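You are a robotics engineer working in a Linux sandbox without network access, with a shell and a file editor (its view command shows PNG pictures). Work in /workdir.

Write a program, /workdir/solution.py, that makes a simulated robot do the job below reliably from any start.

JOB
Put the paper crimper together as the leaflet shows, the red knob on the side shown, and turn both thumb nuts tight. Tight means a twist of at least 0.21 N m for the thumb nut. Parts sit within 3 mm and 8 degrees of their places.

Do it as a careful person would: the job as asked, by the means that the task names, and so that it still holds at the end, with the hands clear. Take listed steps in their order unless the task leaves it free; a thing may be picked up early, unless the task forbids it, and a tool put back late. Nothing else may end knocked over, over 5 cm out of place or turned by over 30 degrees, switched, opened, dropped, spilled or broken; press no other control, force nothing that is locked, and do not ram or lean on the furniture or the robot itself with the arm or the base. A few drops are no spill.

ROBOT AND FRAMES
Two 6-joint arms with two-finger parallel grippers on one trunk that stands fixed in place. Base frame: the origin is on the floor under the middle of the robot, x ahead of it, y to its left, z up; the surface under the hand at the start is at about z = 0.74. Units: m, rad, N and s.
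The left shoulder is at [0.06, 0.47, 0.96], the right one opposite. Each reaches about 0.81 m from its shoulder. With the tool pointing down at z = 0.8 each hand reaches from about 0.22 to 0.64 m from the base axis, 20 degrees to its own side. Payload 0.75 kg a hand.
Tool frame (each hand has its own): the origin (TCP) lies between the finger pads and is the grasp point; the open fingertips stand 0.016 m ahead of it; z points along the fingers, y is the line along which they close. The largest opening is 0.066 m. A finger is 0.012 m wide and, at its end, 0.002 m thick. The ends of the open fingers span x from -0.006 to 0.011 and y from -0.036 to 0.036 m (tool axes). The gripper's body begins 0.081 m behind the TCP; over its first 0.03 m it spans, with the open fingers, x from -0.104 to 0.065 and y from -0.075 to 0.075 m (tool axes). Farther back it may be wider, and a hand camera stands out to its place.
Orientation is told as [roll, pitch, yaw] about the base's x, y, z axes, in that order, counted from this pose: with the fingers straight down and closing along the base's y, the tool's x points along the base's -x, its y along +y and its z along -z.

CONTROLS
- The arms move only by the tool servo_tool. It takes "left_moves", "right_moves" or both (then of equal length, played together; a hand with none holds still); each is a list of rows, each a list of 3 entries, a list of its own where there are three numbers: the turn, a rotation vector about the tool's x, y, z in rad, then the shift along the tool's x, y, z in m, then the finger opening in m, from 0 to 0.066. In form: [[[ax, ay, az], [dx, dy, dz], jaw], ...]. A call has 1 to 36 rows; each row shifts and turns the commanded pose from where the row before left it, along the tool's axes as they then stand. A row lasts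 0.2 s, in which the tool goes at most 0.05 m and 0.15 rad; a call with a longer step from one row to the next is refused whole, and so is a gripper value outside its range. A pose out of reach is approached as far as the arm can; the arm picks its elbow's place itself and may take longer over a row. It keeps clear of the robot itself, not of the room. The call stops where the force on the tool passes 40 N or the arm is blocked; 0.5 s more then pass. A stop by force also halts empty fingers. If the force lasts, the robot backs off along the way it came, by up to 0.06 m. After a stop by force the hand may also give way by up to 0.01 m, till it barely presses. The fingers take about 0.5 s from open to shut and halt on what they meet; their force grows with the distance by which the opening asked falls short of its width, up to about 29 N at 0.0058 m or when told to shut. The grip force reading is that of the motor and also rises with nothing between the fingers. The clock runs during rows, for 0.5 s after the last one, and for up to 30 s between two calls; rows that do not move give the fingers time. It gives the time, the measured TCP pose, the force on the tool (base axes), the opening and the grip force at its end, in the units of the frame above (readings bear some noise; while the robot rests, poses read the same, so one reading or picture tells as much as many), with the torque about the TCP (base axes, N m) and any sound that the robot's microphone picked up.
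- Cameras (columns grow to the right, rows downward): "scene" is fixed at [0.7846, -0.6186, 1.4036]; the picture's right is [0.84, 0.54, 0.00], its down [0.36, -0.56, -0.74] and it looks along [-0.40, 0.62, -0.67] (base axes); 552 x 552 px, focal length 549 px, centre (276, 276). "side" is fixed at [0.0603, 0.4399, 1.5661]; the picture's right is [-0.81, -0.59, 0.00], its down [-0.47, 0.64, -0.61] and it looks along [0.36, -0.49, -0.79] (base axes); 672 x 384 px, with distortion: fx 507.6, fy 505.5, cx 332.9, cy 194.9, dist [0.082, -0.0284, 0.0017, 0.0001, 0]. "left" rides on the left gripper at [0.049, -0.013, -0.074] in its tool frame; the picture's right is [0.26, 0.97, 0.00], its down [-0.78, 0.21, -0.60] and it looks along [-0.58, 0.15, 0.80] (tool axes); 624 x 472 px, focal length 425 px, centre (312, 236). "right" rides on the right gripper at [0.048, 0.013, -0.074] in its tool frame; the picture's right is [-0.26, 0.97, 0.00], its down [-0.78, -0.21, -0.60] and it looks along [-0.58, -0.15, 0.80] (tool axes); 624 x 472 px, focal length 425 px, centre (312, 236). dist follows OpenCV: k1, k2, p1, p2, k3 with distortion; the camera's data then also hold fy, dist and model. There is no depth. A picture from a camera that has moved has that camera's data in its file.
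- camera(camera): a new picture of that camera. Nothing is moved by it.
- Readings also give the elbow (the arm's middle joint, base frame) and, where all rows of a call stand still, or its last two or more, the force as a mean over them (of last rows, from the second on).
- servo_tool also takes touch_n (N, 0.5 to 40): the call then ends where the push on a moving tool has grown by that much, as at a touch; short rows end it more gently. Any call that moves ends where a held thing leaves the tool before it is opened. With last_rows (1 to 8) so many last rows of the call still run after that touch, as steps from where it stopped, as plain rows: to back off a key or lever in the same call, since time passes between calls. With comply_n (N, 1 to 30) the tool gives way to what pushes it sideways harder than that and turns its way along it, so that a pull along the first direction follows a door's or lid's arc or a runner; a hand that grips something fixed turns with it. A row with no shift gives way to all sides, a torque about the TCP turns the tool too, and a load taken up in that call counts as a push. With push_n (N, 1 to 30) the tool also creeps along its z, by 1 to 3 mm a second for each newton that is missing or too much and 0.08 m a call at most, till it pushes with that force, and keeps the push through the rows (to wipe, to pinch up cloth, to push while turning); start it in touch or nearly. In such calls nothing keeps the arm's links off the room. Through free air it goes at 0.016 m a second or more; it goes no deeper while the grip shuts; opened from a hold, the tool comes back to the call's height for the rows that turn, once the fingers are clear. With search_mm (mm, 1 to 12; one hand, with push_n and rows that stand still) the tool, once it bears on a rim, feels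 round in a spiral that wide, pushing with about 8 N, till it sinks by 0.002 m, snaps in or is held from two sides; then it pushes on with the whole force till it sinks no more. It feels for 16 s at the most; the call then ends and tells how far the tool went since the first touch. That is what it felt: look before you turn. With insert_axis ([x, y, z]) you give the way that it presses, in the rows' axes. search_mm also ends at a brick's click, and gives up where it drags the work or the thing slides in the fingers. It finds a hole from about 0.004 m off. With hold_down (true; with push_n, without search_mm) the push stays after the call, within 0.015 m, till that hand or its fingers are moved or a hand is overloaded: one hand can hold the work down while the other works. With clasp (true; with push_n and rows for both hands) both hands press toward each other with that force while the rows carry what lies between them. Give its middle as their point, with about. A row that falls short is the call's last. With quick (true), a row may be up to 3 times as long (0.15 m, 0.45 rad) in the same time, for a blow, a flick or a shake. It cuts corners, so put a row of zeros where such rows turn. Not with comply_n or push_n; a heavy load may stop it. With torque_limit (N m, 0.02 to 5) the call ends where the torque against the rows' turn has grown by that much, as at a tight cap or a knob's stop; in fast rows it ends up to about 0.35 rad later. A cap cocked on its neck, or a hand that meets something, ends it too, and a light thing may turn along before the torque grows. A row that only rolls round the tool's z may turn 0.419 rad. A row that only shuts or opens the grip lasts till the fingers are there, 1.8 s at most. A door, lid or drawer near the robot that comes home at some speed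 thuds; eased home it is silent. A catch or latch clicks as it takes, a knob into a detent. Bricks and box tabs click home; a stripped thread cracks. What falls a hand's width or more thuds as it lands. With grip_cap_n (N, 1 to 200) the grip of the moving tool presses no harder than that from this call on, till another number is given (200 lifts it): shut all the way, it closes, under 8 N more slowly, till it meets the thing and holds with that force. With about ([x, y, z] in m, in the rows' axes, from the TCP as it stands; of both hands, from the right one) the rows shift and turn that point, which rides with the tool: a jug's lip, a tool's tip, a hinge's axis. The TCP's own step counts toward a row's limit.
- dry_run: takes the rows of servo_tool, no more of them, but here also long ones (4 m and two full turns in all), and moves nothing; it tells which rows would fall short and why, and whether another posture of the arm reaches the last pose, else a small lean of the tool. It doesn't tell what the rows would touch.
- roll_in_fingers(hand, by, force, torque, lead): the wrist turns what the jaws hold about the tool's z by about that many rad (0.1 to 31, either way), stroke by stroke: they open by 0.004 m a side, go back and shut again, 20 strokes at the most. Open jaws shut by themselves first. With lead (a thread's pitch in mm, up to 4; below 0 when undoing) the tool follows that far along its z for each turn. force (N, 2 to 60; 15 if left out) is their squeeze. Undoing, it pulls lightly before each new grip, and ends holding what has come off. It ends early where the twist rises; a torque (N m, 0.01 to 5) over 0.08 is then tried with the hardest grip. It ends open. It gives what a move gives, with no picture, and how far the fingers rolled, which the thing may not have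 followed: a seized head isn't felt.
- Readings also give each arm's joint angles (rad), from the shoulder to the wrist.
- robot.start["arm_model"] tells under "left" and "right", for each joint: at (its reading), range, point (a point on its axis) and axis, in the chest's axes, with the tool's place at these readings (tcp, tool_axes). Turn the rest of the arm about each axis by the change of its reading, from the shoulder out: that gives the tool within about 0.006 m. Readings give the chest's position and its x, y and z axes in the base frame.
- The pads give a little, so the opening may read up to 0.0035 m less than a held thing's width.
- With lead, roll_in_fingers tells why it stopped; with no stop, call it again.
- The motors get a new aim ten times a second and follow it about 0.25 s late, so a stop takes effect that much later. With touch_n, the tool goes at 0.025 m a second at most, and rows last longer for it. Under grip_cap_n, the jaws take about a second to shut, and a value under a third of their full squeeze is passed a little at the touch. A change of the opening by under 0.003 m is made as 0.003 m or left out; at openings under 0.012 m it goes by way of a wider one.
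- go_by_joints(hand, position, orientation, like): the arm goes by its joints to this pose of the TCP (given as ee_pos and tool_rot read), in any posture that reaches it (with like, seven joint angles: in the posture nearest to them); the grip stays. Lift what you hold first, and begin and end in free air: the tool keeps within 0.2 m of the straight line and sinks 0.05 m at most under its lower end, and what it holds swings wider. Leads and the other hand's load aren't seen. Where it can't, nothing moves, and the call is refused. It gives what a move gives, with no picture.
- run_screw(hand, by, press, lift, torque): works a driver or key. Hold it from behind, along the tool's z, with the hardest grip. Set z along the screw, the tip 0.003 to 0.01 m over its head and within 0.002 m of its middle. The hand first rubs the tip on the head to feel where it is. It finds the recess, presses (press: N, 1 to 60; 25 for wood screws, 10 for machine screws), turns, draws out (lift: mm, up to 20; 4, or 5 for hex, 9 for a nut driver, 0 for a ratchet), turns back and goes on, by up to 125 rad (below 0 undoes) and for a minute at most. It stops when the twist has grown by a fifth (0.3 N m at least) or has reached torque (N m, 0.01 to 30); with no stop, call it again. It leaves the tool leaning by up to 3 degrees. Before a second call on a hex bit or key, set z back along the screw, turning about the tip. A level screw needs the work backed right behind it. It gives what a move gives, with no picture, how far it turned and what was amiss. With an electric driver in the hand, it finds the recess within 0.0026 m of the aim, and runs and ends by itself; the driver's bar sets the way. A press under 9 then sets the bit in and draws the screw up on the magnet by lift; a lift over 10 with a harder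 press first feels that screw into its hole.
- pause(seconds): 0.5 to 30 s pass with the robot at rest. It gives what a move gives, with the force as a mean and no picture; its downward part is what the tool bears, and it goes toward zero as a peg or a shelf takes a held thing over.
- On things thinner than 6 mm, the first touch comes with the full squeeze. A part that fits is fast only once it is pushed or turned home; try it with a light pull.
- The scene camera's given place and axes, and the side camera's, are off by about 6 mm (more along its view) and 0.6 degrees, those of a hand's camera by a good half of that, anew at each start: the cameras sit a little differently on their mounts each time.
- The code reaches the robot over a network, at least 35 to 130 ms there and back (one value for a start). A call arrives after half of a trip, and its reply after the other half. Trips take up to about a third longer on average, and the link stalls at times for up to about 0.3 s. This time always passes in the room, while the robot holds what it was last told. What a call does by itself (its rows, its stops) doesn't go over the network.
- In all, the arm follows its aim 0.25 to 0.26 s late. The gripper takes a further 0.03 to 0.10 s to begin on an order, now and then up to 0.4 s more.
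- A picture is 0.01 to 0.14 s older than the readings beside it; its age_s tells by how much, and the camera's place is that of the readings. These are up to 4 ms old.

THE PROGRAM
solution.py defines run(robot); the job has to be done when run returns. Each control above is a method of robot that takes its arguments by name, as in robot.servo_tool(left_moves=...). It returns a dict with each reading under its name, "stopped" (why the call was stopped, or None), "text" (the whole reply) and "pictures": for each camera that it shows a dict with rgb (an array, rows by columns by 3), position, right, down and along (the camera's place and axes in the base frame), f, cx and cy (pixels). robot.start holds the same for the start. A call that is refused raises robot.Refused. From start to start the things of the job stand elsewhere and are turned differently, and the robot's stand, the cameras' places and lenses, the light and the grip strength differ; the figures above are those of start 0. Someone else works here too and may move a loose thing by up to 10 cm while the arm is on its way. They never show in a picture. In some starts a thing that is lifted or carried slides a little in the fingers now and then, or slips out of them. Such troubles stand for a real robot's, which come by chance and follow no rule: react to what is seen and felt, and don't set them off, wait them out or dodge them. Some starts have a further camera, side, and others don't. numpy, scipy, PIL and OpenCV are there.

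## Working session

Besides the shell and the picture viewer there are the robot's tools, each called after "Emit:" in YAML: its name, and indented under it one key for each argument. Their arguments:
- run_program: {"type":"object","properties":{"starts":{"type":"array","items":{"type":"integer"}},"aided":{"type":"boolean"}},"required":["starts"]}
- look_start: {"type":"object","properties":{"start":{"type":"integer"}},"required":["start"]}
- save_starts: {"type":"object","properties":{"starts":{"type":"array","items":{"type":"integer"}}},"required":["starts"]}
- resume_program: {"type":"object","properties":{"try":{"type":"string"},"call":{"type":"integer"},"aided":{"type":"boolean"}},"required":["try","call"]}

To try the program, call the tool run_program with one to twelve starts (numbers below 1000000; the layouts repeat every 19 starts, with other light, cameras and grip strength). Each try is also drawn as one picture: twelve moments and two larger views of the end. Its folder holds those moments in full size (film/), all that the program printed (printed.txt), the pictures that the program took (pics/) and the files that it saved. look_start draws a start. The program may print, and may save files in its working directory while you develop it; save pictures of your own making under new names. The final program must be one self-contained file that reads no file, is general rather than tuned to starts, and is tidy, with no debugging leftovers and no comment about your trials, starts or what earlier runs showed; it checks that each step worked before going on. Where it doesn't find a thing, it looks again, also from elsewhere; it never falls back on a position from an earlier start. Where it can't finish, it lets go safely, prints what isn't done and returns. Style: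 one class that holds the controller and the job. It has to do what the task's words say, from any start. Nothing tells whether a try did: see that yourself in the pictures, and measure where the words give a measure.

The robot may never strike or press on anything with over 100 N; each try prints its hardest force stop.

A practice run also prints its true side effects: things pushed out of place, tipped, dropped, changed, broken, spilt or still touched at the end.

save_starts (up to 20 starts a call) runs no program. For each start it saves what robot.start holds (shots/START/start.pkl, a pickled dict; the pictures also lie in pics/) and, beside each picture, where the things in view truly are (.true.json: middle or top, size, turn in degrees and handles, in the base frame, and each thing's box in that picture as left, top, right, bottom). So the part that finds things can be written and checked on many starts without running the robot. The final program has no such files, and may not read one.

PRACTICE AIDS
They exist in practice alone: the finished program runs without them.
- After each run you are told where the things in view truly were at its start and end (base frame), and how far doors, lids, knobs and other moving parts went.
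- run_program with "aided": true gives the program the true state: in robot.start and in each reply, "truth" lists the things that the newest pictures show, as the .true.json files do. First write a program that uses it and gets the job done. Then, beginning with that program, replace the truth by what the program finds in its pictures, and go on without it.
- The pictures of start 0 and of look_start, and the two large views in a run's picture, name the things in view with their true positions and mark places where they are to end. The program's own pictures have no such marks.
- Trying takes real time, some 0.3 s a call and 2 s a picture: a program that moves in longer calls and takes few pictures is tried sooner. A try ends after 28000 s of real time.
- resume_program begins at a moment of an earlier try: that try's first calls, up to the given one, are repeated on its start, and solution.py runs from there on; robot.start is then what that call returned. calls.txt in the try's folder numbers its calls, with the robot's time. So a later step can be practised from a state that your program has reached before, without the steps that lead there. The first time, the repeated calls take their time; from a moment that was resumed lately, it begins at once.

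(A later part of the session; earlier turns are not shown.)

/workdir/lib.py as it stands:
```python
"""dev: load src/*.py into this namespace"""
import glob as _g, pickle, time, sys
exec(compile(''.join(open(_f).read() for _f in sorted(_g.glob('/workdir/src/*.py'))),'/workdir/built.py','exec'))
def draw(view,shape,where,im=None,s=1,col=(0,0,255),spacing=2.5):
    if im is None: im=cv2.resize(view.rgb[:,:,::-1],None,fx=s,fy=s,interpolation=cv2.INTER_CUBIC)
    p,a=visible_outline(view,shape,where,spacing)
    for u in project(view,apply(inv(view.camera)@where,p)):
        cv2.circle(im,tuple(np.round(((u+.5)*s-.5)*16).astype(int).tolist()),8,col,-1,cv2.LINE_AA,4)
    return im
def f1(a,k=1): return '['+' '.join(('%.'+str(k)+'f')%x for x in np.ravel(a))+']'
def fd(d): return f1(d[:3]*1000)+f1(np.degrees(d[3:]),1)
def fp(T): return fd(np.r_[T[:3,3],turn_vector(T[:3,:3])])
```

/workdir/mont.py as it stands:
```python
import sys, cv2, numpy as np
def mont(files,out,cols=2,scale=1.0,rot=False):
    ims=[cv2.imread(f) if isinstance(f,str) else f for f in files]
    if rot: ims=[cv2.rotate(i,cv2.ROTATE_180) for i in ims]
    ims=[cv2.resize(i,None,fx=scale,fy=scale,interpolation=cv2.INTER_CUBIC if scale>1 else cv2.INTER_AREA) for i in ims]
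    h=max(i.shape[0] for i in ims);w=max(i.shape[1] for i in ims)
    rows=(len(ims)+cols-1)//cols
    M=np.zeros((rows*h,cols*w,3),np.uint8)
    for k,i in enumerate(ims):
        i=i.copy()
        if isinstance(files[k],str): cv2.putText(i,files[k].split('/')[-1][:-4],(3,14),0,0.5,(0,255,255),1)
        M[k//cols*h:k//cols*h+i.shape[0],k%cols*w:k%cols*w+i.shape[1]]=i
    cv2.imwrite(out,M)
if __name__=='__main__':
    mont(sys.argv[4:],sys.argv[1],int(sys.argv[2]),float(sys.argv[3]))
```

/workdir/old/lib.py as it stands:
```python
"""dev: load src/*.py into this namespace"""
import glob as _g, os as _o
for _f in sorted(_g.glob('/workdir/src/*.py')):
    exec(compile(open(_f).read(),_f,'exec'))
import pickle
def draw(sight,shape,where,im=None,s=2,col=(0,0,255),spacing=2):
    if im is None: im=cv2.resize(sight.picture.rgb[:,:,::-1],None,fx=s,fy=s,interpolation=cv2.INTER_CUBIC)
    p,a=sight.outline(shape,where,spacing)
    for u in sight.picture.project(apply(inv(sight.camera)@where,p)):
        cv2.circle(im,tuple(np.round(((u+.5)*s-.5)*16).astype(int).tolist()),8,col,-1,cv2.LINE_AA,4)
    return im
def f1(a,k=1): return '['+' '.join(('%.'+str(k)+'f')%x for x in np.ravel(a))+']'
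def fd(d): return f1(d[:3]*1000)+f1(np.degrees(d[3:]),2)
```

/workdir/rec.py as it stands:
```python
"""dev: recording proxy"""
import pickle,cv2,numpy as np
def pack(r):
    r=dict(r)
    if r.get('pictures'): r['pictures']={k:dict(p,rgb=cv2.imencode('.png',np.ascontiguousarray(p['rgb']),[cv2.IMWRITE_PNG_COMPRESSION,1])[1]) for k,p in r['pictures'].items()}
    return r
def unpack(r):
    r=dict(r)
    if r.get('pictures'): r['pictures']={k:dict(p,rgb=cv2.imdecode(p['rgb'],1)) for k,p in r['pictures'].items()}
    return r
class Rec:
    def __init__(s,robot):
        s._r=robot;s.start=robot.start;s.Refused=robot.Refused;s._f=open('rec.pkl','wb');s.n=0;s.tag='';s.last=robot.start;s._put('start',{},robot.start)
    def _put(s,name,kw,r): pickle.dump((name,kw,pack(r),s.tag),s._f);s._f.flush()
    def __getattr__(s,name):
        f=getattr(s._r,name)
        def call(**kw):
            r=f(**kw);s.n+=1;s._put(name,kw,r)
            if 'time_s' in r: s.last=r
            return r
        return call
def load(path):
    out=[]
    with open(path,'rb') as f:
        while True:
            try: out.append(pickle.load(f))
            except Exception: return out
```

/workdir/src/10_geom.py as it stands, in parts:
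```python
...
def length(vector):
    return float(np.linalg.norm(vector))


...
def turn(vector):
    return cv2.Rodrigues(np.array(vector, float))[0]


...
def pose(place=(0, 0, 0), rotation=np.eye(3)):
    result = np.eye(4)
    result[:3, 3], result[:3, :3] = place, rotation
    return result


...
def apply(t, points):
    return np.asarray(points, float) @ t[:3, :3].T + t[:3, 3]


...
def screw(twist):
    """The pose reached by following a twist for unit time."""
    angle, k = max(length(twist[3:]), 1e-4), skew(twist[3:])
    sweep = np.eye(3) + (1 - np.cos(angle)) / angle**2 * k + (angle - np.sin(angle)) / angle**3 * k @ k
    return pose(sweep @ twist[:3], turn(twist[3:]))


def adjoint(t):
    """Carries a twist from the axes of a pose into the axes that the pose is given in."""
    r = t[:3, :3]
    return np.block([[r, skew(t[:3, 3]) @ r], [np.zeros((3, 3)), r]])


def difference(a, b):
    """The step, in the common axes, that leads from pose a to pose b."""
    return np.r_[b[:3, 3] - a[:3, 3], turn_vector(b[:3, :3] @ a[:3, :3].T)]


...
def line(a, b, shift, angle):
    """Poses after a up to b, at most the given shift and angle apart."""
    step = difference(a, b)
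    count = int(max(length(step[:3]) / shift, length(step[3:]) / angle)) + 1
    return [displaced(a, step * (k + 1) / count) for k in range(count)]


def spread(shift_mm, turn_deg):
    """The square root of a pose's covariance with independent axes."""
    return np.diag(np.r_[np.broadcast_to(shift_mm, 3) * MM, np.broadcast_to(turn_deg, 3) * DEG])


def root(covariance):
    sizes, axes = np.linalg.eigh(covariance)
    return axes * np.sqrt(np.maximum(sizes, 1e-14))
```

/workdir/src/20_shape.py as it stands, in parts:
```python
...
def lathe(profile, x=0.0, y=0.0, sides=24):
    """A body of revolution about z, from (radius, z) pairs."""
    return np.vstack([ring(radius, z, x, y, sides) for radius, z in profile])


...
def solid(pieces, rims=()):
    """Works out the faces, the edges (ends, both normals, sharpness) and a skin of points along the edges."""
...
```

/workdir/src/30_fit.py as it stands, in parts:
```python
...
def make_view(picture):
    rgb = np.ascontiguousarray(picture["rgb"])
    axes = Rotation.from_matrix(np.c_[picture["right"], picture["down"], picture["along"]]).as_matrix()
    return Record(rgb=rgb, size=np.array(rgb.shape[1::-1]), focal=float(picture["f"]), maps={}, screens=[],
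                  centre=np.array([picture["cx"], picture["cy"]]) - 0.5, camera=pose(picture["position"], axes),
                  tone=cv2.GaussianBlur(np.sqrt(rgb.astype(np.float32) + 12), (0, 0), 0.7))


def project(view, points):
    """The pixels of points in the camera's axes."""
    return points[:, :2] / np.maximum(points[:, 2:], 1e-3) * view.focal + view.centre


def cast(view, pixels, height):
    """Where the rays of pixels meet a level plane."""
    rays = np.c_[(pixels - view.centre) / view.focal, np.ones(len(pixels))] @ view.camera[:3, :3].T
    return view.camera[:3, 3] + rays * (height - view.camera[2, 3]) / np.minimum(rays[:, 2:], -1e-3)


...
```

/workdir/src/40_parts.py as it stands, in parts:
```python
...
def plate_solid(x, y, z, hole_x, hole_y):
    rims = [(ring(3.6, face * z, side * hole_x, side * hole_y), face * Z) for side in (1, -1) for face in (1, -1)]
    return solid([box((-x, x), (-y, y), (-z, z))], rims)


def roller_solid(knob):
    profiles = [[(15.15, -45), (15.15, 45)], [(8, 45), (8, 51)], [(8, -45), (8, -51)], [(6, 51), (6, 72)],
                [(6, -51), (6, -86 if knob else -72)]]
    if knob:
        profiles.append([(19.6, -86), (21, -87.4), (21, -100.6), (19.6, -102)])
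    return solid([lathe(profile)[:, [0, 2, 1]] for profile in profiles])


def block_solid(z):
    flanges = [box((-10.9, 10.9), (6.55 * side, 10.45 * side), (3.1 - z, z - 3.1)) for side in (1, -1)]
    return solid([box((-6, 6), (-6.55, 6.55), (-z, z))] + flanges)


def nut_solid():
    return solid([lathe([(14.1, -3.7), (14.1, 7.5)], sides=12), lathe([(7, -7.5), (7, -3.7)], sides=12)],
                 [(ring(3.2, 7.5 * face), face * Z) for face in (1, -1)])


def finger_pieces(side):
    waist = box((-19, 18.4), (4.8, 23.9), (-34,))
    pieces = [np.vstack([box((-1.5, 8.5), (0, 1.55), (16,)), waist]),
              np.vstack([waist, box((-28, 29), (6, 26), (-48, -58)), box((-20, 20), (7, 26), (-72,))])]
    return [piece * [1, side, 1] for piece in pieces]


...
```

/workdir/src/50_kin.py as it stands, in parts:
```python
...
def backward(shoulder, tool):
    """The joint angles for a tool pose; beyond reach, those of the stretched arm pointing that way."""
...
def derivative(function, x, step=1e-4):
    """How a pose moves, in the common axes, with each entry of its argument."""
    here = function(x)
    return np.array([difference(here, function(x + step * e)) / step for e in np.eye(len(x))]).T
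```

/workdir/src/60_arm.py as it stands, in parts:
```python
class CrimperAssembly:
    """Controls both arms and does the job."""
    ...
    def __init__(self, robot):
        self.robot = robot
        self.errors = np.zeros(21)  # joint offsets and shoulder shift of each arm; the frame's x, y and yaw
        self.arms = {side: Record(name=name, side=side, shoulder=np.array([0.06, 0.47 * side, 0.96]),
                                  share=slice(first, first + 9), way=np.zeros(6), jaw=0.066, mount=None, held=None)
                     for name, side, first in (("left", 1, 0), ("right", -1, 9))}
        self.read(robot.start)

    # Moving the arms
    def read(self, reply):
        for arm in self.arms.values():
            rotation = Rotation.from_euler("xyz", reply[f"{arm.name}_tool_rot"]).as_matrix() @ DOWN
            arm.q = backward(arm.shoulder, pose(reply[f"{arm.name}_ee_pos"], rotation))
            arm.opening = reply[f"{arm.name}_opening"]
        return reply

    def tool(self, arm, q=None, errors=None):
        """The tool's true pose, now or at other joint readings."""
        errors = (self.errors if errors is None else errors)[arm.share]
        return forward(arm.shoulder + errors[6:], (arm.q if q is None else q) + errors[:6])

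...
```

View /workdir/start0/pics/000_scene.png

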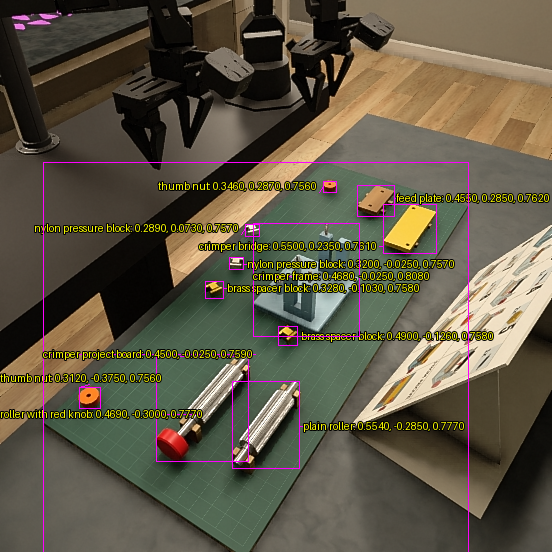

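```bash
cd /workdir; cat solution.py; ls runs | tail -30; ls v | head -50; ls runs/013_start4 runs/013_start4/pics; ls old
```

```text
import sys; sys.path.insert(0,'/workdir')
from lib import *
from rec import Rec
def run(robot):
    r=Rec(robot);c=CrimperAssembly(r);T={}
    for a in c.arms.values(): c.jump(a,pose([.24,.42*a.side,1.0],DOWN))
    for a in c.arms.values():
        s=a.side;T=[]
        for x,y,z,yaw,pitch in((.24,.34,.98,0,0),(.24,.10,.98,0,0),(.36,.17,.95,-40,-8),(.42,.40,.97,-80,0),(.45,.24,.96,-100,8)):
            c.glide(a,pose([x,y*s,z],turn(yaw*s*DEG*Z)@turn(pitch*DEG*Y)@DOWN),.2);r.tag='survey';T+=r.camera(camera=a.name)['truth']
        seen=[]
        for t in T:
            p=np.array(t['centre'])
            if ('block' in t['name'] and t['tilt']>0 or 'knob' in t['name'] and p[2]<.775) and p[1]*s>0 and all(length(p-o)>.01 for o in seen):
                seen.append(p)
                for yaw in(0,-70):
                    R=turn(yaw*s*DEG*Z)@DOWN;g=pose(p+[0,0,.09]+R[:,0]*.015,R)
                    c.glide(a,g,.2);r.tag='close';r.camera(camera=a.name)
        c.glide(a,pose([.24,.42*a.side,1.0],DOWN),.2)
002_start0
003_start0
004_start0
005_start0
006_start0
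007_start0
008_start0
008_start10
008_start3
009_start0
009_start10
009_start19
009_start6
010_start19
011_start19
011_start3
012_start19
012_start3
013_start1
013_start10
013_start12
013_start13
013_start17
013_start18
013_start4
013_start5
013_start6
013_start7
013_start8
013_start9
a.png
b.png
scenes_a.png
scenes_b.png
runs/013_start4:
calls.txt
film
film.png
pics
printed.txt
rec.pkl
solution.py

runs/013_start4/pics:
000_left.json
000_left.png
000_right.json
000_right.png
000_scene.json
000_scene.png
000_side.json
000_side.png
005_left.json
005_left.png
007_left.json
007_left.png
009_left.json
009_left.png
012_left.json
012_left.png
014_left.json
014_left.png
017_left.json
017_left.png
019_left.json
019_left.png
023_right.json
023_right.png
025_right.json
025_right.png
028_right.json
028_right.png
030_right.json
030_right.png
032_right.json
032_right.png
035_right.json
035_right.png
037_right.json
037_right.png
ba0.py
caldim.py
kin0.py
lib.py
src
t1.py
t10.py
t2.py
t3.py
t4.py
t5.py
t6.py
t7.py
t8.py
t9.py
```

```bash
cd /workdir; cat > t.py <<'E'
from mont import mont
import glob
fs=sorted(f for f in glob.glob('runs/013_start4/pics/*.png') if '000_' not in f)
mont(fs,'v/a.png',4,.62)
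E
./py t.py
```

```text
(no output)
```

View /workdir/v/a.png

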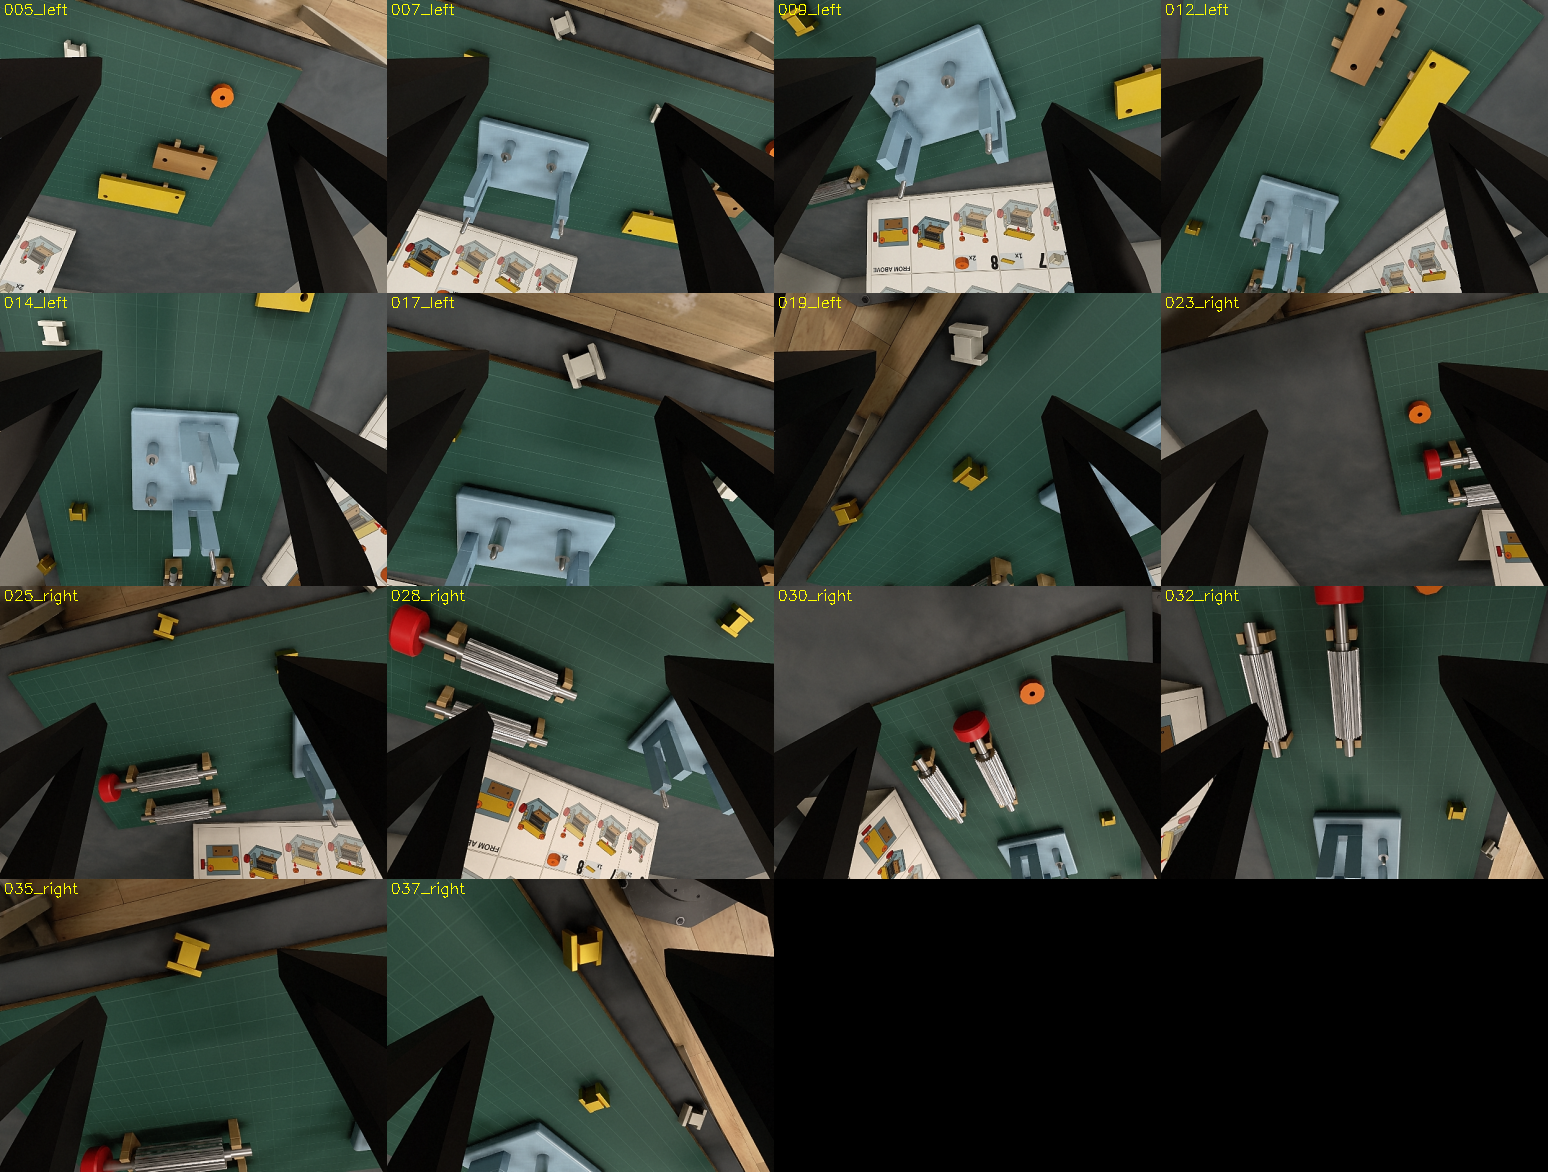

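```bash
cd /workdir; cat > t.py <<'E'
from lib import *
from rec import *
import glob
from mont import mont
ims=[]
for d in sorted(glob.glob('runs/013_start*')):
    R=load(d+'/rec.pkl'); st=unpack(R[0][2])
    ims.append(st['pictures']['scene']['rgb'][:,:,::-1])
    print(d,list(st['pictures']),st['pictures']['scene']['rgb'].shape,f1(st['pictures']['scene']['position'],2), st['pictures']['left']['rgb'].shape, st['pictures']['left']['f'], 'dist' in st['pictures']['scene'],'dist' in st['pictures']['left'])
print(st['pictures']['left'].keys(), st['pictures']['left']['position'], st['pictures']['left']['right'], st['left_ee_pos'], st['left_tool_rot'])
mont(ims,'v/a.png',4,.62)
E
./py t.py
```

```text
runs/013_start1 ['scene', 'right', 'left', 'side'] (552, 552, 3) [0.98 0.28 1.59] (472, 624, 3) 425.0 False False
runs/013_start10 ['scene', 'right', 'left', 'side'] (552, 552, 3) [0.34 -0.58 1.66] (472, 624, 3) 425.0 False False
runs/013_start12 ['scene', 'right', 'left', 'side'] (552, 552, 3) [0.21 0.77 1.46] (472, 624, 3) 425.0 False False
runs/013_start13 ['scene', 'right', 'left', 'side'] (552, 552, 3) [0.70 -0.51 1.58] (472, 624, 3) 425.0 False False
runs/013_start17 ['scene', 'right', 'left', 'side'] (552, 552, 3) [0.72 0.64 1.59] (472, 624, 3) 425.0 False False
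runs/013_start18 ['scene', 'right', 'left', 'side'] (552, 552, 3) [0.39 0.77 1.43] (472, 624, 3) 425.0 False False
runs/013_start4 ['scene', 'right', 'left', 'side'] (552, 552, 3) [0.77 -0.30 1.59] (472, 624, 3) 425.0 False False
runs/013_start5 ['scene', 'right', 'left', 'side'] (552, 552, 3) [0.85 0.52 1.48] (472, 624, 3) 425.0 False False
runs/013_start6 ['scene', 'right', 'left', 'side'] (552, 552, 3) [0.58 0.72 1.38] (472, 624, 3) 425.0 False False
runs/013_start7 ['scene', 'right', 'left', 'side'] (552, 552, 3) [-0.04 -0.52 1.90] (472, 624, 3) 425.0 False False
runs/013_start8 ['scene', 'right', 'left', 'side'] (552, 552, 3) [-0.04 0.94 1.57] (472, 624, 3) 425.0 False False
runs/013_start9 ['scene', 'right', 'left', 'side'] (552, 552, 3) [-0.32 0.78 1.55] (472, 624, 3) 425.0 False False
dict_keys(['position', 'right', 'down', 'along', 'f', 'cx', 'cy', 'age_s', 'rgb']) [0.2965 0.0704 1.0482] [-0.2541  0.9671  0.0141] [0.3436, 0.0842, 0.974] [0.01, 0.009, -0.002]
```

View /workdir/v/a.png

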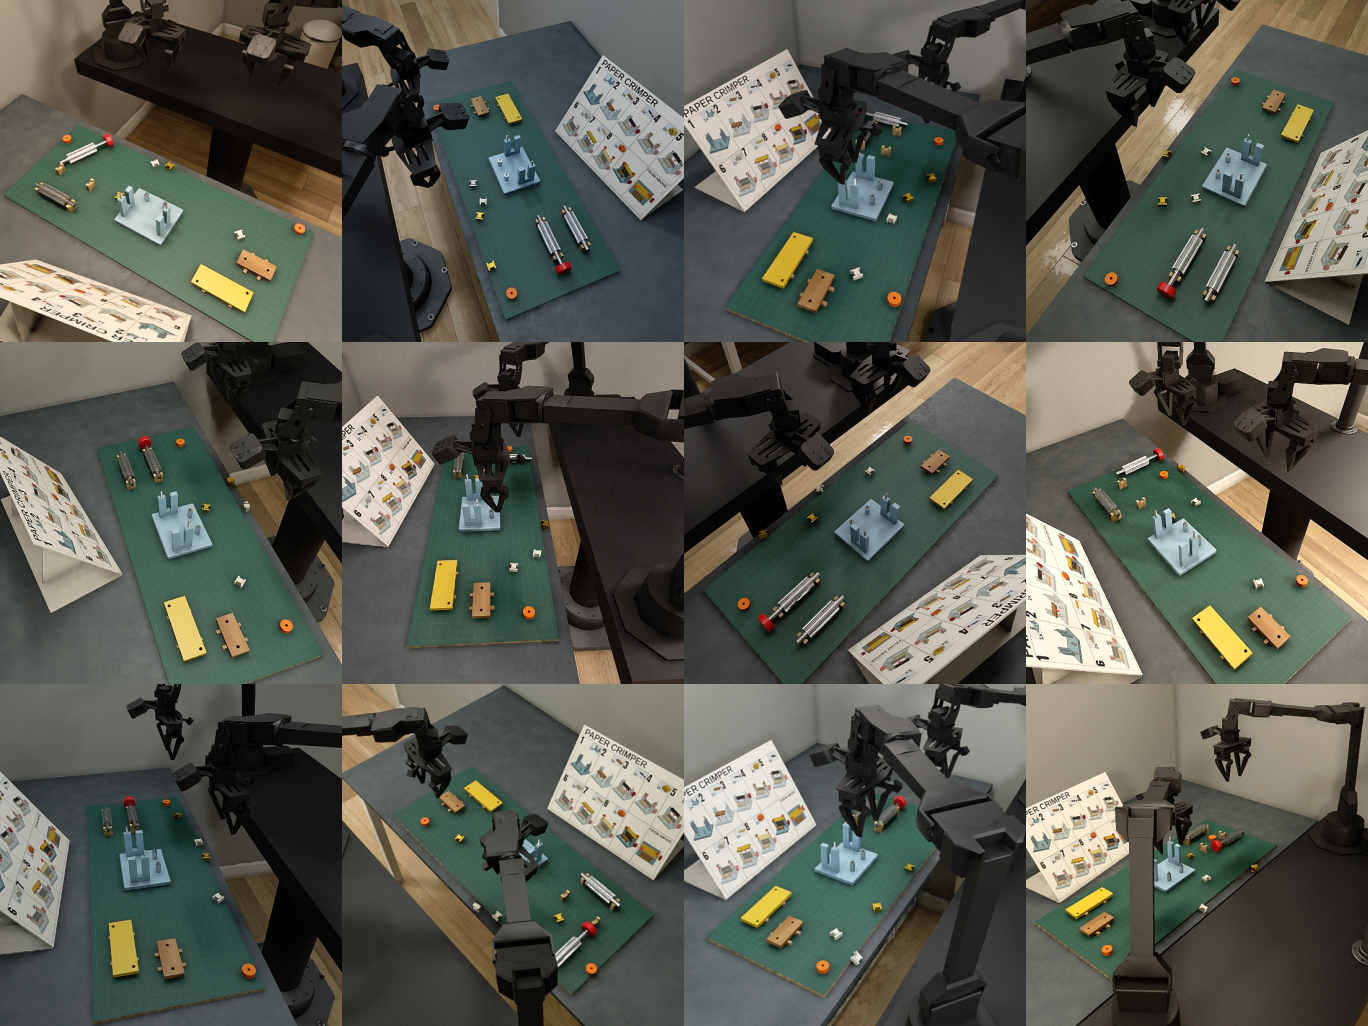

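```bash
cd /workdir; cat > src/70_see.py <<'E'

    # Calibrating the cameras and the arms

    def look(self, arm):
        view = make_view(self.robot.camera(camera=arm.name)["pictures"][arm.name])
        arm.q = view.q = backward(arm.shoulder, view.camera @ inv(arm.told_mount))
        view.arm, view.opening = arm, arm.opening
        return self.orient(view)

    def orient(self, view):
        """Gives a view the best known pose of its camera, with the fingers as screens."""
        view.tool = self.tool(view.arm, view.q)
        view.camera = view.tool @ view.arm.mount
        view.screens = [(FINGERS[side], view.tool @ pose(side * view.opening / 2 * Y)) for side in (1, -1)]
        return view

    def calibrate_mount(self, arm, views):
        """Finds where the camera truly sits on the hand from its pictures of the open fingers."""
        fingers = solid([piece + side * views[0].opening / 2 / MM * Y for side in (1, -1)
                         for piece in finger_pieces(side)])
        fits = []
        for view in views:
            view.camera, view.screens = arm.told_mount, []
            fits.append(fit(view, fingers, np.eye(4), adjoint(arm.told_mount) @ spread(3.5, 0.3), tries=6))
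        arm.mount = inv(max(fits, key=lambda found: found.merit).pose) @ arm.told_mount
        return fits

    def frame(self, errors=None):
        x, y, yaw = (self.errors if errors is None else errors)[18:]
        return pose((x, y, MAT_TOP), turn(yaw * Z))

    def sight_frame(self, view, shape=FRAME, enough=0.55):
        """Fits the frame in a view and lets the fit correct the arm's errors and the frame's place."""
        def seen(errors):
            return inv(self.tool(view.arm, view.q, errors) @ view.arm.mount) @ self.frame(errors)

        back = inv(seen(self.errors))
        slopes = derivative(lambda errors: back @ seen(errors), self.errors)
        slop = adjoint(back @ inv(view.arm.mount)) @ spread(0.4, 0.08)
        expected = slopes @ self.doubt @ slopes.T + slop @ slop.T
        found = fit(view, shape, self.frame(), root(expected), tries=5)
        if found.match < enough or found.count < 60:
            return None
        gain = self.doubt @ slopes.T @ np.linalg.inv(expected)
        self.errors = self.errors + gain @ found.twist
        self.doubt = self.doubt - gain @ (expected - found.doubt) @ gain.T
        return found
E
python - <<'E'
s=open('/workdir/src/60_arm.py').read()
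s=s.replace('''        self.arms = {side: Record(name=name, side=side, shoulder=np.array([0.06, 0.47 * side, 0.96]),
                                  share=slice(first, first + 9), way=np.zeros(6), jaw=0.066, mount=None, held=None)
                     for name, side, first in (("left", 1, 0), ("right", -1, 9))}
        self.read(robot.start)
''','''        self.doubt = np.diag(np.r_[([0.025] * 6 + [3 * MM] * 3) * 2, 0, 0, 0] ** 2)
        self.arms = {side: Record(name=name, side=side, shoulder=np.array([0.06, 0.47 * side, 0.96]),
                                  share=slice(first, first + 9), way=np.zeros(6), jaw=0.066, held=None)
                     for name, side, first in (("left", 1, 0), ("right", -1, 9))}
        self.read(robot.start)
        for arm in self.arms.values():
            arm.mount = arm.told_mount = inv(self.tool(arm)) @ make_view(robot.start["pictures"][arm.name]).camera
''')
open('/workdir/src/60_arm.py','w').write(s)
E
cat > off.py <<'E'
"""dev: offline replay helpers"""
from lib import *
from rec import *
import glob
class Fake:
    def __init__(s,start): s.start=start
def replay(d):
    R=load(d+'/rec.pkl'); st=unpack(R[0][2]); c=CrimperAssembly(Fake(st)); V=[]; truth={}
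    for name,kw,r,tag in R[1:]:
        if name=='camera':
            r=unpack(r); c.robot.camera=lambda camera: r
            a=c.arms[1 if kw['camera']=='left' else -1]; v=c.look(a); v.tag=tag; v.truth=r.get('truth',[]); V.append(v)
        elif 'left_ee_pos' in r: c.read(r)
    return c,V
def truths(V):
    T=[]
    for v in V:
        for t in v.truth:
            if not any(o['name']==t['name'] and length(np.subtract(o['centre'],t['centre']))<.004 for o in T): T.append(t)
    return T
E
cat > t.py <<'E'
from off import *
for d in sorted(glob.glob('runs/013_start*'))[:4]:
    t0=time.time()
    c,V=replay(d); T=truths(V); f=[t for t in T if 'frame' in t['name']][0]
    print(d,f)
    for a in c.arms.values():
        fits=c.calibrate_mount(a,[v for v in V if v.arm is a][:5])
        for x in fits: print('  mount',a.name,'%.2f'%x.match,fd(difference(a.told_mount,inv(x.pose)@a.told_mount)))
    c.errors[18:]=f['centre'][0]+.0175+.01,f['centre'][1]-.01,0; c.doubt[18:,18:]=np.diag([.015,.015,3*DEG])**2
    for v in V:
        x=c.sight_frame(c.orient(v))
        print('  ',v.arm.name,None if x is None else '%.2f %d %s'%(x.match,x.count,fd(x.twist)),f1(c.errors[18:]*1000))
    print(f1(c.errors[:18]*1000,0),time.time()-t0)
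E
./py t.py
```

```text
runs/013_start1 {'name': 'crimper frame', 'centre': [0.568, -0.025, 0.808], 'size': [0.15, 0.125, 0.118], 'yaw': -90.0, 'tilt': 0, 'foot_top_z': [0.749, 0.867]}
  mount left 0.57 [2.4 -2.3 -1.9][0.0 -0.0 0.1]
  mount left 0.56 [2.5 -2.3 -1.9][0.1 -0.1 0.1]
  mount left 0.58 [2.4 -2.5 -1.8][-0.0 0.0 0.1]
  mount left 0.57 [2.3 -2.4 -2.0][0.0 0.0 0.1]
  mount left 0.58 [2.3 -2.4 -2.2][0.0 0.1 0.1]
  mount right 0.63 [-4.7 2.9 1.4][0.4 -0.1 -0.2]
  mount right 0.64 [-4.8 2.8 1.2][0.3 0.0 -0.3]
  mount right 0.62 [-4.8 2.8 1.2][0.3 0.1 -0.3]
  mount right 0.67 [-4.8 2.8 1.3][0.3 0.1 -0.2]
  mount right 0.69 [-4.9 2.9 1.5][0.4 0.1 -0.2]
   left None [595.5 -35.0 0.0]
   left 0.91 254 [-3.3 22.7 0.7][0.8 -0.3 1.7] [586.9 -25.6 16.2]
   left 0.89 591 [0.8 -3.0 1.7][-0.3 0.1 -0.1] [587.3 -27.4 1.7]
   left 0.83 315 [1.1 -0.3 0.4][-0.0 -0.0 -0.0] [587.4 -27.3 -0.3]
   left 0.83 381 [-0.4 -1.1 0.3][-0.1 -0.0 -0.1] [588.0 -27.8 -0.9]
   right None [588.0 -27.8 -0.9]
   right 0.88 437 [8.1 -9.8 2.0][-3.1 -1.2 1.6] [590.8 -24.5 4.7]
   right 0.86 614 [-1.2 1.2 -1.1][-0.1 0.2 -0.1] [592.0 -22.4 6.7]
   right 0.76 465 [-0.8 1.1 0.8][0.1 0.1 -0.0] [592.3 -21.4 7.2]
   right 0.76 499 [0.0 -1.1 -0.9][-0.1 0.1 -0.1] [591.5 -22.0 5.6]
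   right None [591.5 -22.0 5.6]
   right 0.75 286 [0.8 0.3 0.6][0.1 0.0 -0.0] [591.8 -21.8 6.1]
[10 5 -7 -7 -6 31 0 2 -1 -8 0 -4 43 -43 0 -0 -2 -0] 3.333017587661743
runs/013_start10 {'name': 'crimper frame', 'centre': [0.568, -0.025, 0.808], 'size': [0.15, 0.125, 0.118], 'yaw': -90.0, 'tilt': 0, 'foot_top_z': [0.749, 0.867]}
  mount left 0.76 [-0.1 0.1 5.3][0.1 0.0 -0.4]
  mount left 0.76 [-0.1 0.1 5.2][0.2 0.0 -0.3]
  mount left 0.76 [-0.1 0.0 5.5][0.1 -0.0 -0.4]
  mount left 0.77 [-0.1 0.1 5.4][0.1 0.0 -0.4]
  mount left 0.75 [-0.1 0.2 5.1][0.1 0.0 -0.3]
  mount right 0.63 [2.4 -1.9 0.5][0.1 -0.1 -0.0]
  mount right 0.62 [2.3 -2.0 0.4][0.1 -0.0 -0.0]
  mount right 0.62 [2.3 -1.7 0.6][0.2 -0.1 -0.0]
  mount right 0.67 [2.3 -2.0 0.5][0.1 -0.0 -0.0]
  mount right 0.63 [2.3 -1.9 0.5][0.1 -0.1 -0.0]
   left None [595.5 -35.0 0.0]
   left 0.93 268 [-15.1 15.0 -7.4][-1.1 1.8 1.9] [588.7 -24.4 7.7]
   left 0.90 606 [-2.0 1.7 1.3][-0.2 0.1 -0.1] [588.8 -22.9 13.4]
   left 0.87 206 [2.7 2.1 -0.8][0.1 -0.1 0.0] [586.0 -21.5 9.3]
   left 0.89 356 [-0.9 -0.4 0.3][-0.1 0.1 -0.1] [585.3 -22.3 7.8]
   right None [585.3 -22.3 7.8]
   right 0.92 442 [-0.0 -46.7 -14.9][-0.3 2.3 -6.1] [579.3 -28.2 -5.3]
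   right 0.86 613 [-0.6 4.6 -2.1][-0.0 0.3 -0.2] [584.0 -22.6 4.3]
   right 0.86 385 [3.8 1.8 3.3][0.3 0.2 -0.0] [586.1 -22.3 8.6]
   right 0.89 238 [0.7 1.6 0.9][0.1 -0.1 -0.0] [587.3 -21.1 10.7]
[-11 4 -2 41 4 0 1 -1 -1 23 5 -11 -37 -21 -82 -1 0 -1] 2.692905902862549
runs/013_start12 {'name': 'crimper frame', 'centre': [0.468, 0.075, 0.808], 'size': [0.15, 0.125, 0.118], 'yaw': -90.0, 'tilt': 0, 'foot_top_z': [0.749, 0.867]}
  mount left 0.68 [-1.8 2.3 3.8][0.2 -0.0 -0.0]
  mount left 0.66 [-1.7 2.1 3.9][0.1 -0.1 -0.1]
  mount left 0.65 [-1.8 2.1 3.8][0.1 -0.0 -0.1]
  mount left 0.65 [-1.8 2.1 3.8][0.1 -0.0 -0.1]
  mount left 0.67 [-1.7 2.1 3.8][0.1 -0.1 -0.1]
  mount right 0.70 [-3.5 -1.0 1.0][-0.0 -0.0 0.0]
  mount right 0.70 [-3.6 -0.9 0.8][-0.0 -0.0 0.0]
  mount right 0.68 [-3.5 -0.8 1.1][0.1 -0.1 0.0]
  mount right 0.67 [-3.5 -0.8 1.0][0.1 -0.1 0.0]
  mount right 0.68 [-3.4 -0.9 1.3][-0.0 -0.2 0.1]
   left None [495.5 65.0 0.0]
   left 0.92 600 [-10.1 -4.0 3.2][-0.2 -0.3 -3.0] [488.8 68.3 -34.7]
   left 0.88 768 [-3.5 7.2 -0.6][0.3 -0.2 0.0] [486.6 74.2 0.8]
   left 0.88 535 [0.1 1.0 -0.7][0.1 0.1 0.0] [485.8 74.9 0.9]
   left 0.88 801 [0.6 0.1 0.1][0.0 0.1 0.0] [487.8 76.7 5.2]
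   right None [487.8 76.7 5.2]
   right 0.86 231 [-1.5 -25.7 -11.3][-1.6 1.1 -1.8] [485.3 73.4 -1.3]
   right 0.91 357 [0.7 4.4 0.9][0.1 0.8 0.0] [490.8 78.6 11.8]
   right 0.79 268 [-2.4 1.1 1.4][0.1 0.1 0.0] [490.9 79.7 11.7]
   right 0.86 449 [-0.9 -0.3 -0.3][-0.0 0.1 0.0] [490.4 79.3 10.5]
   right None [490.4 79.3 10.5]
   right None [490.4 79.3 10.5]
[10 3 -0 -4 0 -52 1 -0 -0 16 13 -20 -18 -37 -14 -1 -0 -2] 3.0937416553497314
runs/013_start13 {'name': 'crimper frame', 'centre': [0.518, 0.025, 0.808], 'size': [0.15, 0.125, 0.118], 'yaw': -90.0, 'tilt': 0, 'foot_top_z': [0.749, 0.867]}
  mount left 0.62 [9.4 -2.4 -8.3][-0.0 0.0 -0.1]
  mount left 0.60 [9.4 -2.6 -8.3][-0.1 0.0 -0.1]
  mount left 0.55 [6.8 0.4 -1.8][-0.1 0.0 0.3]
  mount left 0.57 [9.1 -2.2 -8.2][0.0 0.1 -0.1]
  mount left 0.60 [9.2 -2.1 -8.1][0.1 0.1 -0.0]
  mount right 0.65 [3.2 -0.9 1.6][-0.0 0.1 0.1]
  mount right 0.66 [3.1 -1.2 1.7][-0.2 0.2 0.0]
  mount right 0.60 [3.1 -0.8 1.8][0.0 0.1 0.1]
  mount right 0.65 [3.1 -0.8 1.8][0.0 0.1 0.1]
  mount right 0.67 [3.2 -0.8 1.9][-0.0 0.0 0.2]
   left None [545.5 15.0 0.0]
   left 0.94 293 [-14.0 4.1 3.3][-2.0 0.3 1.4] [532.9 26.8 9.4]
   left 0.87 652 [-0.8 1.0 0.2][-0.1 0.0 -0.1] [533.2 27.6 13.9]
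   left 0.88 391 [2.5 1.6 -0.8][0.1 -0.0 0.0] [531.0 28.6 9.5]
   left 0.90 552 [-0.1 -0.4 -0.0][-0.1 0.0 -0.2] [531.5 28.5 8.3]
   left 0.89 406 [-0.2 0.1 0.8][-0.0 -0.1 0.0] [532.4 29.3 10.1]
   left None [532.4 29.3 10.1]
   right None [532.4 29.3 10.1]
   right 0.81 277 [-10.6 -3.7 -11.4][1.5 2.8 -2.1] [532.0 28.3 8.9]
   right 0.90 604 [-1.3 -1.8 3.5][0.5 0.2 0.3] [531.8 26.9 8.2]
   right 0.84 204 [-0.8 0.3 -0.1][-0.0 0.0 -0.0] [531.8 27.3 8.0]
   right 0.88 486 [-0.3 -0.5 -0.5][-0.0 0.1 0.0] [531.4 26.9 7.2]
[-5 4 1 21 26 6 1 -2 -0 29 8 -6 -69 5 18 -0 1 -1] 3.197765827178955
```

```bash
cd /workdir; python - <<'E'
s=open('/workdir/src/70_see.py').read()
a=s.index("        fits = []\n"); b=s.index("    def frame(self")
s=s[:a]+'''        twists = []
        for view in views:
            view.camera, view.screens = arm.told_mount, []
            twists.append(fit(view, fingers, np.eye(4), adjoint(arm.told_mount) @ spread(4.5, 0.3), tries=6).twist)
        arm.mount = screw(-np.median(twists, axis=0)) @ arm.told_mount

'''+s[b:]
open('/workdir/src/70_see.py','w').write(s)
E
cat >> off.py <<'E'
def calibrated(d):
    import os
    p=d+'/cal.pkl'
    c,V=replay(d); T=truths(V)
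    if os.path.exists(p):
        c.errors,c.doubt,c.arms[1].mount,c.arms[-1].mount=pickle.load(open(p,'rb'))
    else:
        f=[t for t in T if 'frame' in t['name']][0]
        for a in c.arms.values(): c.calibrate_mount(a,[v for v in V if v.arm is a][:5])
        c.errors[18:]=f['centre'][0]+.0175,f['centre'][1],0; c.doubt[18:,18:]=np.diag([.0003,.0003,.01*DEG])**2
        for v in V+V: c.sight_frame(c.orient(v))
        pickle.dump((c.errors,c.doubt,c.arms[1].mount,c.arms[-1].mount),open(p,'wb'))
    for v in V: c.orient(v)
    return c,V,T
E
cat > t.py <<'E'
from off import *
SH={'frame':FRAME,'feed':plate_solid(20.9,45,4.8,0,30),'bridge':plate_solid(26,70,4.5,-17,58),'knob':roller_solid(True),'plain':roller_solid(False),'brass':block_solid(9.25),'nylon':block_solid(7.8),'nut':nut_solid()}
def sil(v,shape,T):
    m=np.zeros(v.rgb.shape[:2],np.uint8)
    for p in shape.pieces:
        q=apply(inv(v.camera)@T,p)
        if q[:,2].min()<.005: q=q[q[:,2]>.005]
        if len(q)>2: cv2.fillConvexPoly(m,cv2.convexHull(np.round(project(v,q)).astype(np.int32)),1)
    return m
out=[]
for d in sorted(glob.glob('runs/013_start*')):
    c,V,T=calibrated(d)
    b=[t for t in T if 'board' in t['name']][0]
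    if d.endswith('t1'): print(T)
    for v in V:
        fing=cv2.dilate(sum(sil(v,*s) for s in v.screens),np.ones((9,9)))>0
        uu,vv=np.meshgrid(np.arange(624),np.arange(472)); P=cast(v,np.c_[uu.ravel(),vv.ravel()],MAT_TOP).reshape(472,624,3)
        onmat=(abs(P[...,0]-b['centre'][0])<.16)&(abs(P[...,1]-b['centre'][1])<.4)&~fing
        if onmat.sum()<5000: continue
        rgb=cv2.GaussianBlur(v.rgb,(0,0),.8)
        mat=np.median(rgb[onmat],0)
        def add(k,m):
            px=rgb[m]
            if len(px)>20: out.append((d,k,mat,px[np.random.choice(len(px),60)]))
        add('table',(abs(P[...,0]-b['centre'][0])<.19)&(abs(P[...,1]-b['centre'][1])>.425)&(abs(P[...,1]-b['centre'][1])<.5)&~fing)
        occ=np.zeros_like(fing)
        for t in T:
            k=[k for k in SH if k in t['name']]
            if not k: continue
            k=k[0]
            if k=='frame': G=c.frame()
            else:
                if t['tilt']>0: continue
                G=pose(t['centre'],turn((t['yaw']+90)*DEG*Z))
                if k=='knob': G=pose(np.add(t['centre'],[0,.015,0]))
                if k in('feed','bridge'): G[2,3]=.749+.008+.0046
                x=fit(v,SH[k],G,spread((2,2,1),(1,1,3)))
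                if x.match<.6 or x.count<30: continue
                G=x.pose
            m=sil(v,SH[k],G); occ|=m>0
            m=(cv2.erode(m,np.ones((3,3)))>0)&~fing
            if k=='knob':
                km=sil(v,solid([lathe([(20,-87),(20,-101)])[:,[0,2,1]]]),G)>0
                add('red',m&km); add('plain',m&~km)
            else: add(k,m)
        add('mat',onmat&~occ)
pickle.dump(out,open('v/col.pkl','wb'))
E
./py t.py; cat > t2.py <<'E'
from off import *
from mont import mont
out=pickle.load(open('v/col.pkl','rb'))
COL={'frame':(255,150,0),'feed':(40,90,160),'bridge':(0,255,255),'red':(0,0,255),'plain':(160,160,160),'brass':(0,170,170),'nylon':(255,255,255),'nut':(0,128,255),'mat':(0,200,0),'table':(255,0,255)}
ims=[]
for mode in range(3):
    im=np.zeros((600,600,3),np.uint8)
    for k in range(0,600,100): cv2.line(im,(k,0),(k,600),(50,50,50));cv2.line(im,(0,k),(600,k),(50,50,50))
    for d,k,mat,px in out:
        l=np.log(px+8.)-(np.log(mat+8.) if mode else np.log(mat[1]+8))
        a,b,g=l[:,0]-l[:,1],l[:,2]-l[:,1],l[:,1]
        if mode<2: x,y=200+a*200,200-b*200
        else: x,y=200+a*200,400-g*200
        for i,j in zip(x,y):
            if 0<=i<600 and 0<=j<600: im[int(j),int(i)]=COL[k]
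    ims.append(im)
mont(ims,'v/a.png',3)
for d in sorted(set(o[0] for o in out)): 
    m=np.array([o[2] for o in out if o[0]==d and o[1]=='mat']); print(d,f1(m.min(0),0),f1(m.max(0),0))
E
./py t2.py
```

```text
[{'name': 'roller with red knob', 'centre': [0.472, -0.322, 0.767], 'size': [0.174, 0.042, 0.042], 'yaw': 153.0, 'tilt': 3, 'foot_top_z': [0.742, 0.792]}, {'name': 'plain roller', 'centre': [0.654, -0.285, 0.777], 'size': [0.144, 0.03, 0.03], 'yaw': -90.0, 'tilt': 7, 'foot_top_z': [0.76, 0.794]}, {'name': 'brass spacer block', 'centre': [0.387, -0.065, 0.758], 'size': [0.021, 0.022, 0.019], 'yaw': -99.0, 'tilt': 0, 'foot_top_z': [0.749, 0.768]}, {'name': 'nylon pressure block', 'centre': [0.4, -0.11, 0.757], 'size': [0.021, 0.022, 0.016], 'yaw': -36.0, 'tilt': 0, 'foot_top_z': [0.749, 0.765]}, {'name': 'brass spacer block', 'centre': [0.557, -0.132, 0.758], 'size': [0.021, 0.022, 0.019], 'yaw': 15.0, 'tilt': 0, 'foot_top_z': [0.749, 0.768]}, {'name': 'nylon pressure block', 'centre': [0.495, 0.215, 0.757], 'size': [0.021, 0.022, 0.016], 'yaw': -131.0, 'tilt': 0, 'foot_top_z': [0.749, 0.765]}, {'name': 'crimper bridge', 'centre': [0.65, 0.235, 0.761], 'size': [0.14, 0.052, 0.009], 'yaw': -90.0, 'tilt': 0, 'foot_top_z': [0.757, 0.766]}, {'name': 'feed plate', 'centre': [0.555, 0.285, 0.762], 'size': [0.09, 0.042, 0.01], 'yaw': -90.0, 'tilt': 0, 'foot_top_z': [0.757, 0.767]}, {'name': 'thumb nut', 'centre': [0.398, 0.347, 0.756], 'size': [0.028, 0.028, 0.015], 'yaw': -178.0, 'tilt': 0, 'foot_top_z': [0.749, 0.764]}, {'name': 'thumb nut', 'centre': [0.459, -0.414, 0.756], 'size': [0.028, 0.028, 0.015], 'yaw': -117.0, 'tilt': 0, 'foot_top_z': [0.749, 0.764]}, {'name': 'crimper project board', 'centre': [0.55, -0.025, 0.759], 'size': [0.82, 0.34, 0.039], 'yaw': -90.0,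 'tilt': 0, 'foot_top_z': [0.74, 0.779]}, {'name': 'crimper frame', 'centre': [0.568, -0.025, 0.808], 'size': [0.15, 0.125, 0.118], 'yaw': -90.0, 'tilt': 0, 'foot_top_z': [0.749, 0.867]}]
runs/013_start1 [63 91 75] [95 127 108]
runs/013_start10 [44 73 70] [65 98 93]
runs/013_start12 [29 55 50] [57 97 90]
runs/013_start13 [57 91 76] [73 110 92]
runs/013_start17 [59 94 76] [83 114 100]
runs/013_start18 [42 68 57] [68 91 80]
runs/013_start4 [41 68 55] [66 89 75]
runs/013_start5 [61 91 72] [76 107 85]
runs/013_start6 [59 92 81] [74 109 101]
runs/013_start7 [35 61 50] [62 95 79]
runs/013_start8 [67 102 92] [93 127 116]
runs/013_start9 [45 64 51] [77 105 87]
```

View /workdir/v/a.png

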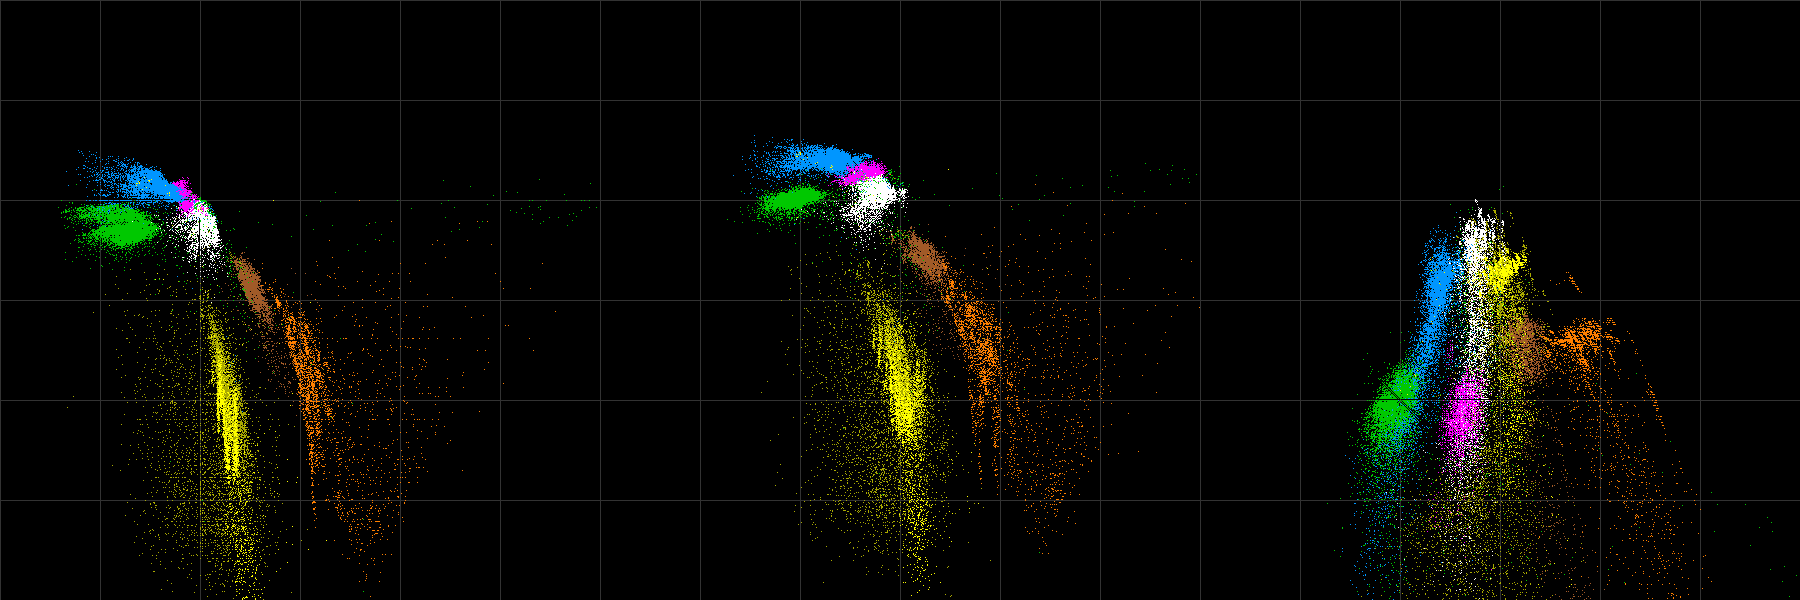

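```bash
cd /workdir; cat > t.py <<'E'
from off import *
from mont import mont
def cradle(w,t,h,g,f): return solid([box((-w,w),(-t,t),(0,f))]+[box((s*g,s*w),(-t,t),(f,h)) for s in(1,-1)])
ims=[]
for d in ['runs/013_start1','runs/013_start5','runs/013_start7','runs/013_start12']:
    c,V,T=calibrated(d)
    b=[t for t in T if 'board' in t['name']][0]['centre']
    for v in V:
        if v.arm.side>0: continue
        for dy in(60,-60):
            p=np.array([b[0]+.019,b[1]-.26+dy*MM,.764])
            q=apply(inv(v.camera),p[None]); u=project(v,q)[0]
            if q[0,2]<.23 and 60<u[0]<560 and 60<u[1]<410 and len(ims)<15:
                im=draw(v,cradle(13,5,30,6.5,22),pose([p[0],p[1],.749]),s=3,spacing=3)
                u=(u*3).astype(int); ims.append(im[u[1]-150:u[1]+150,u[0]-150:u[0]+150])
mont(ims,'v/a.png',5)
E
./py t.py
```

```text
(no output)
```

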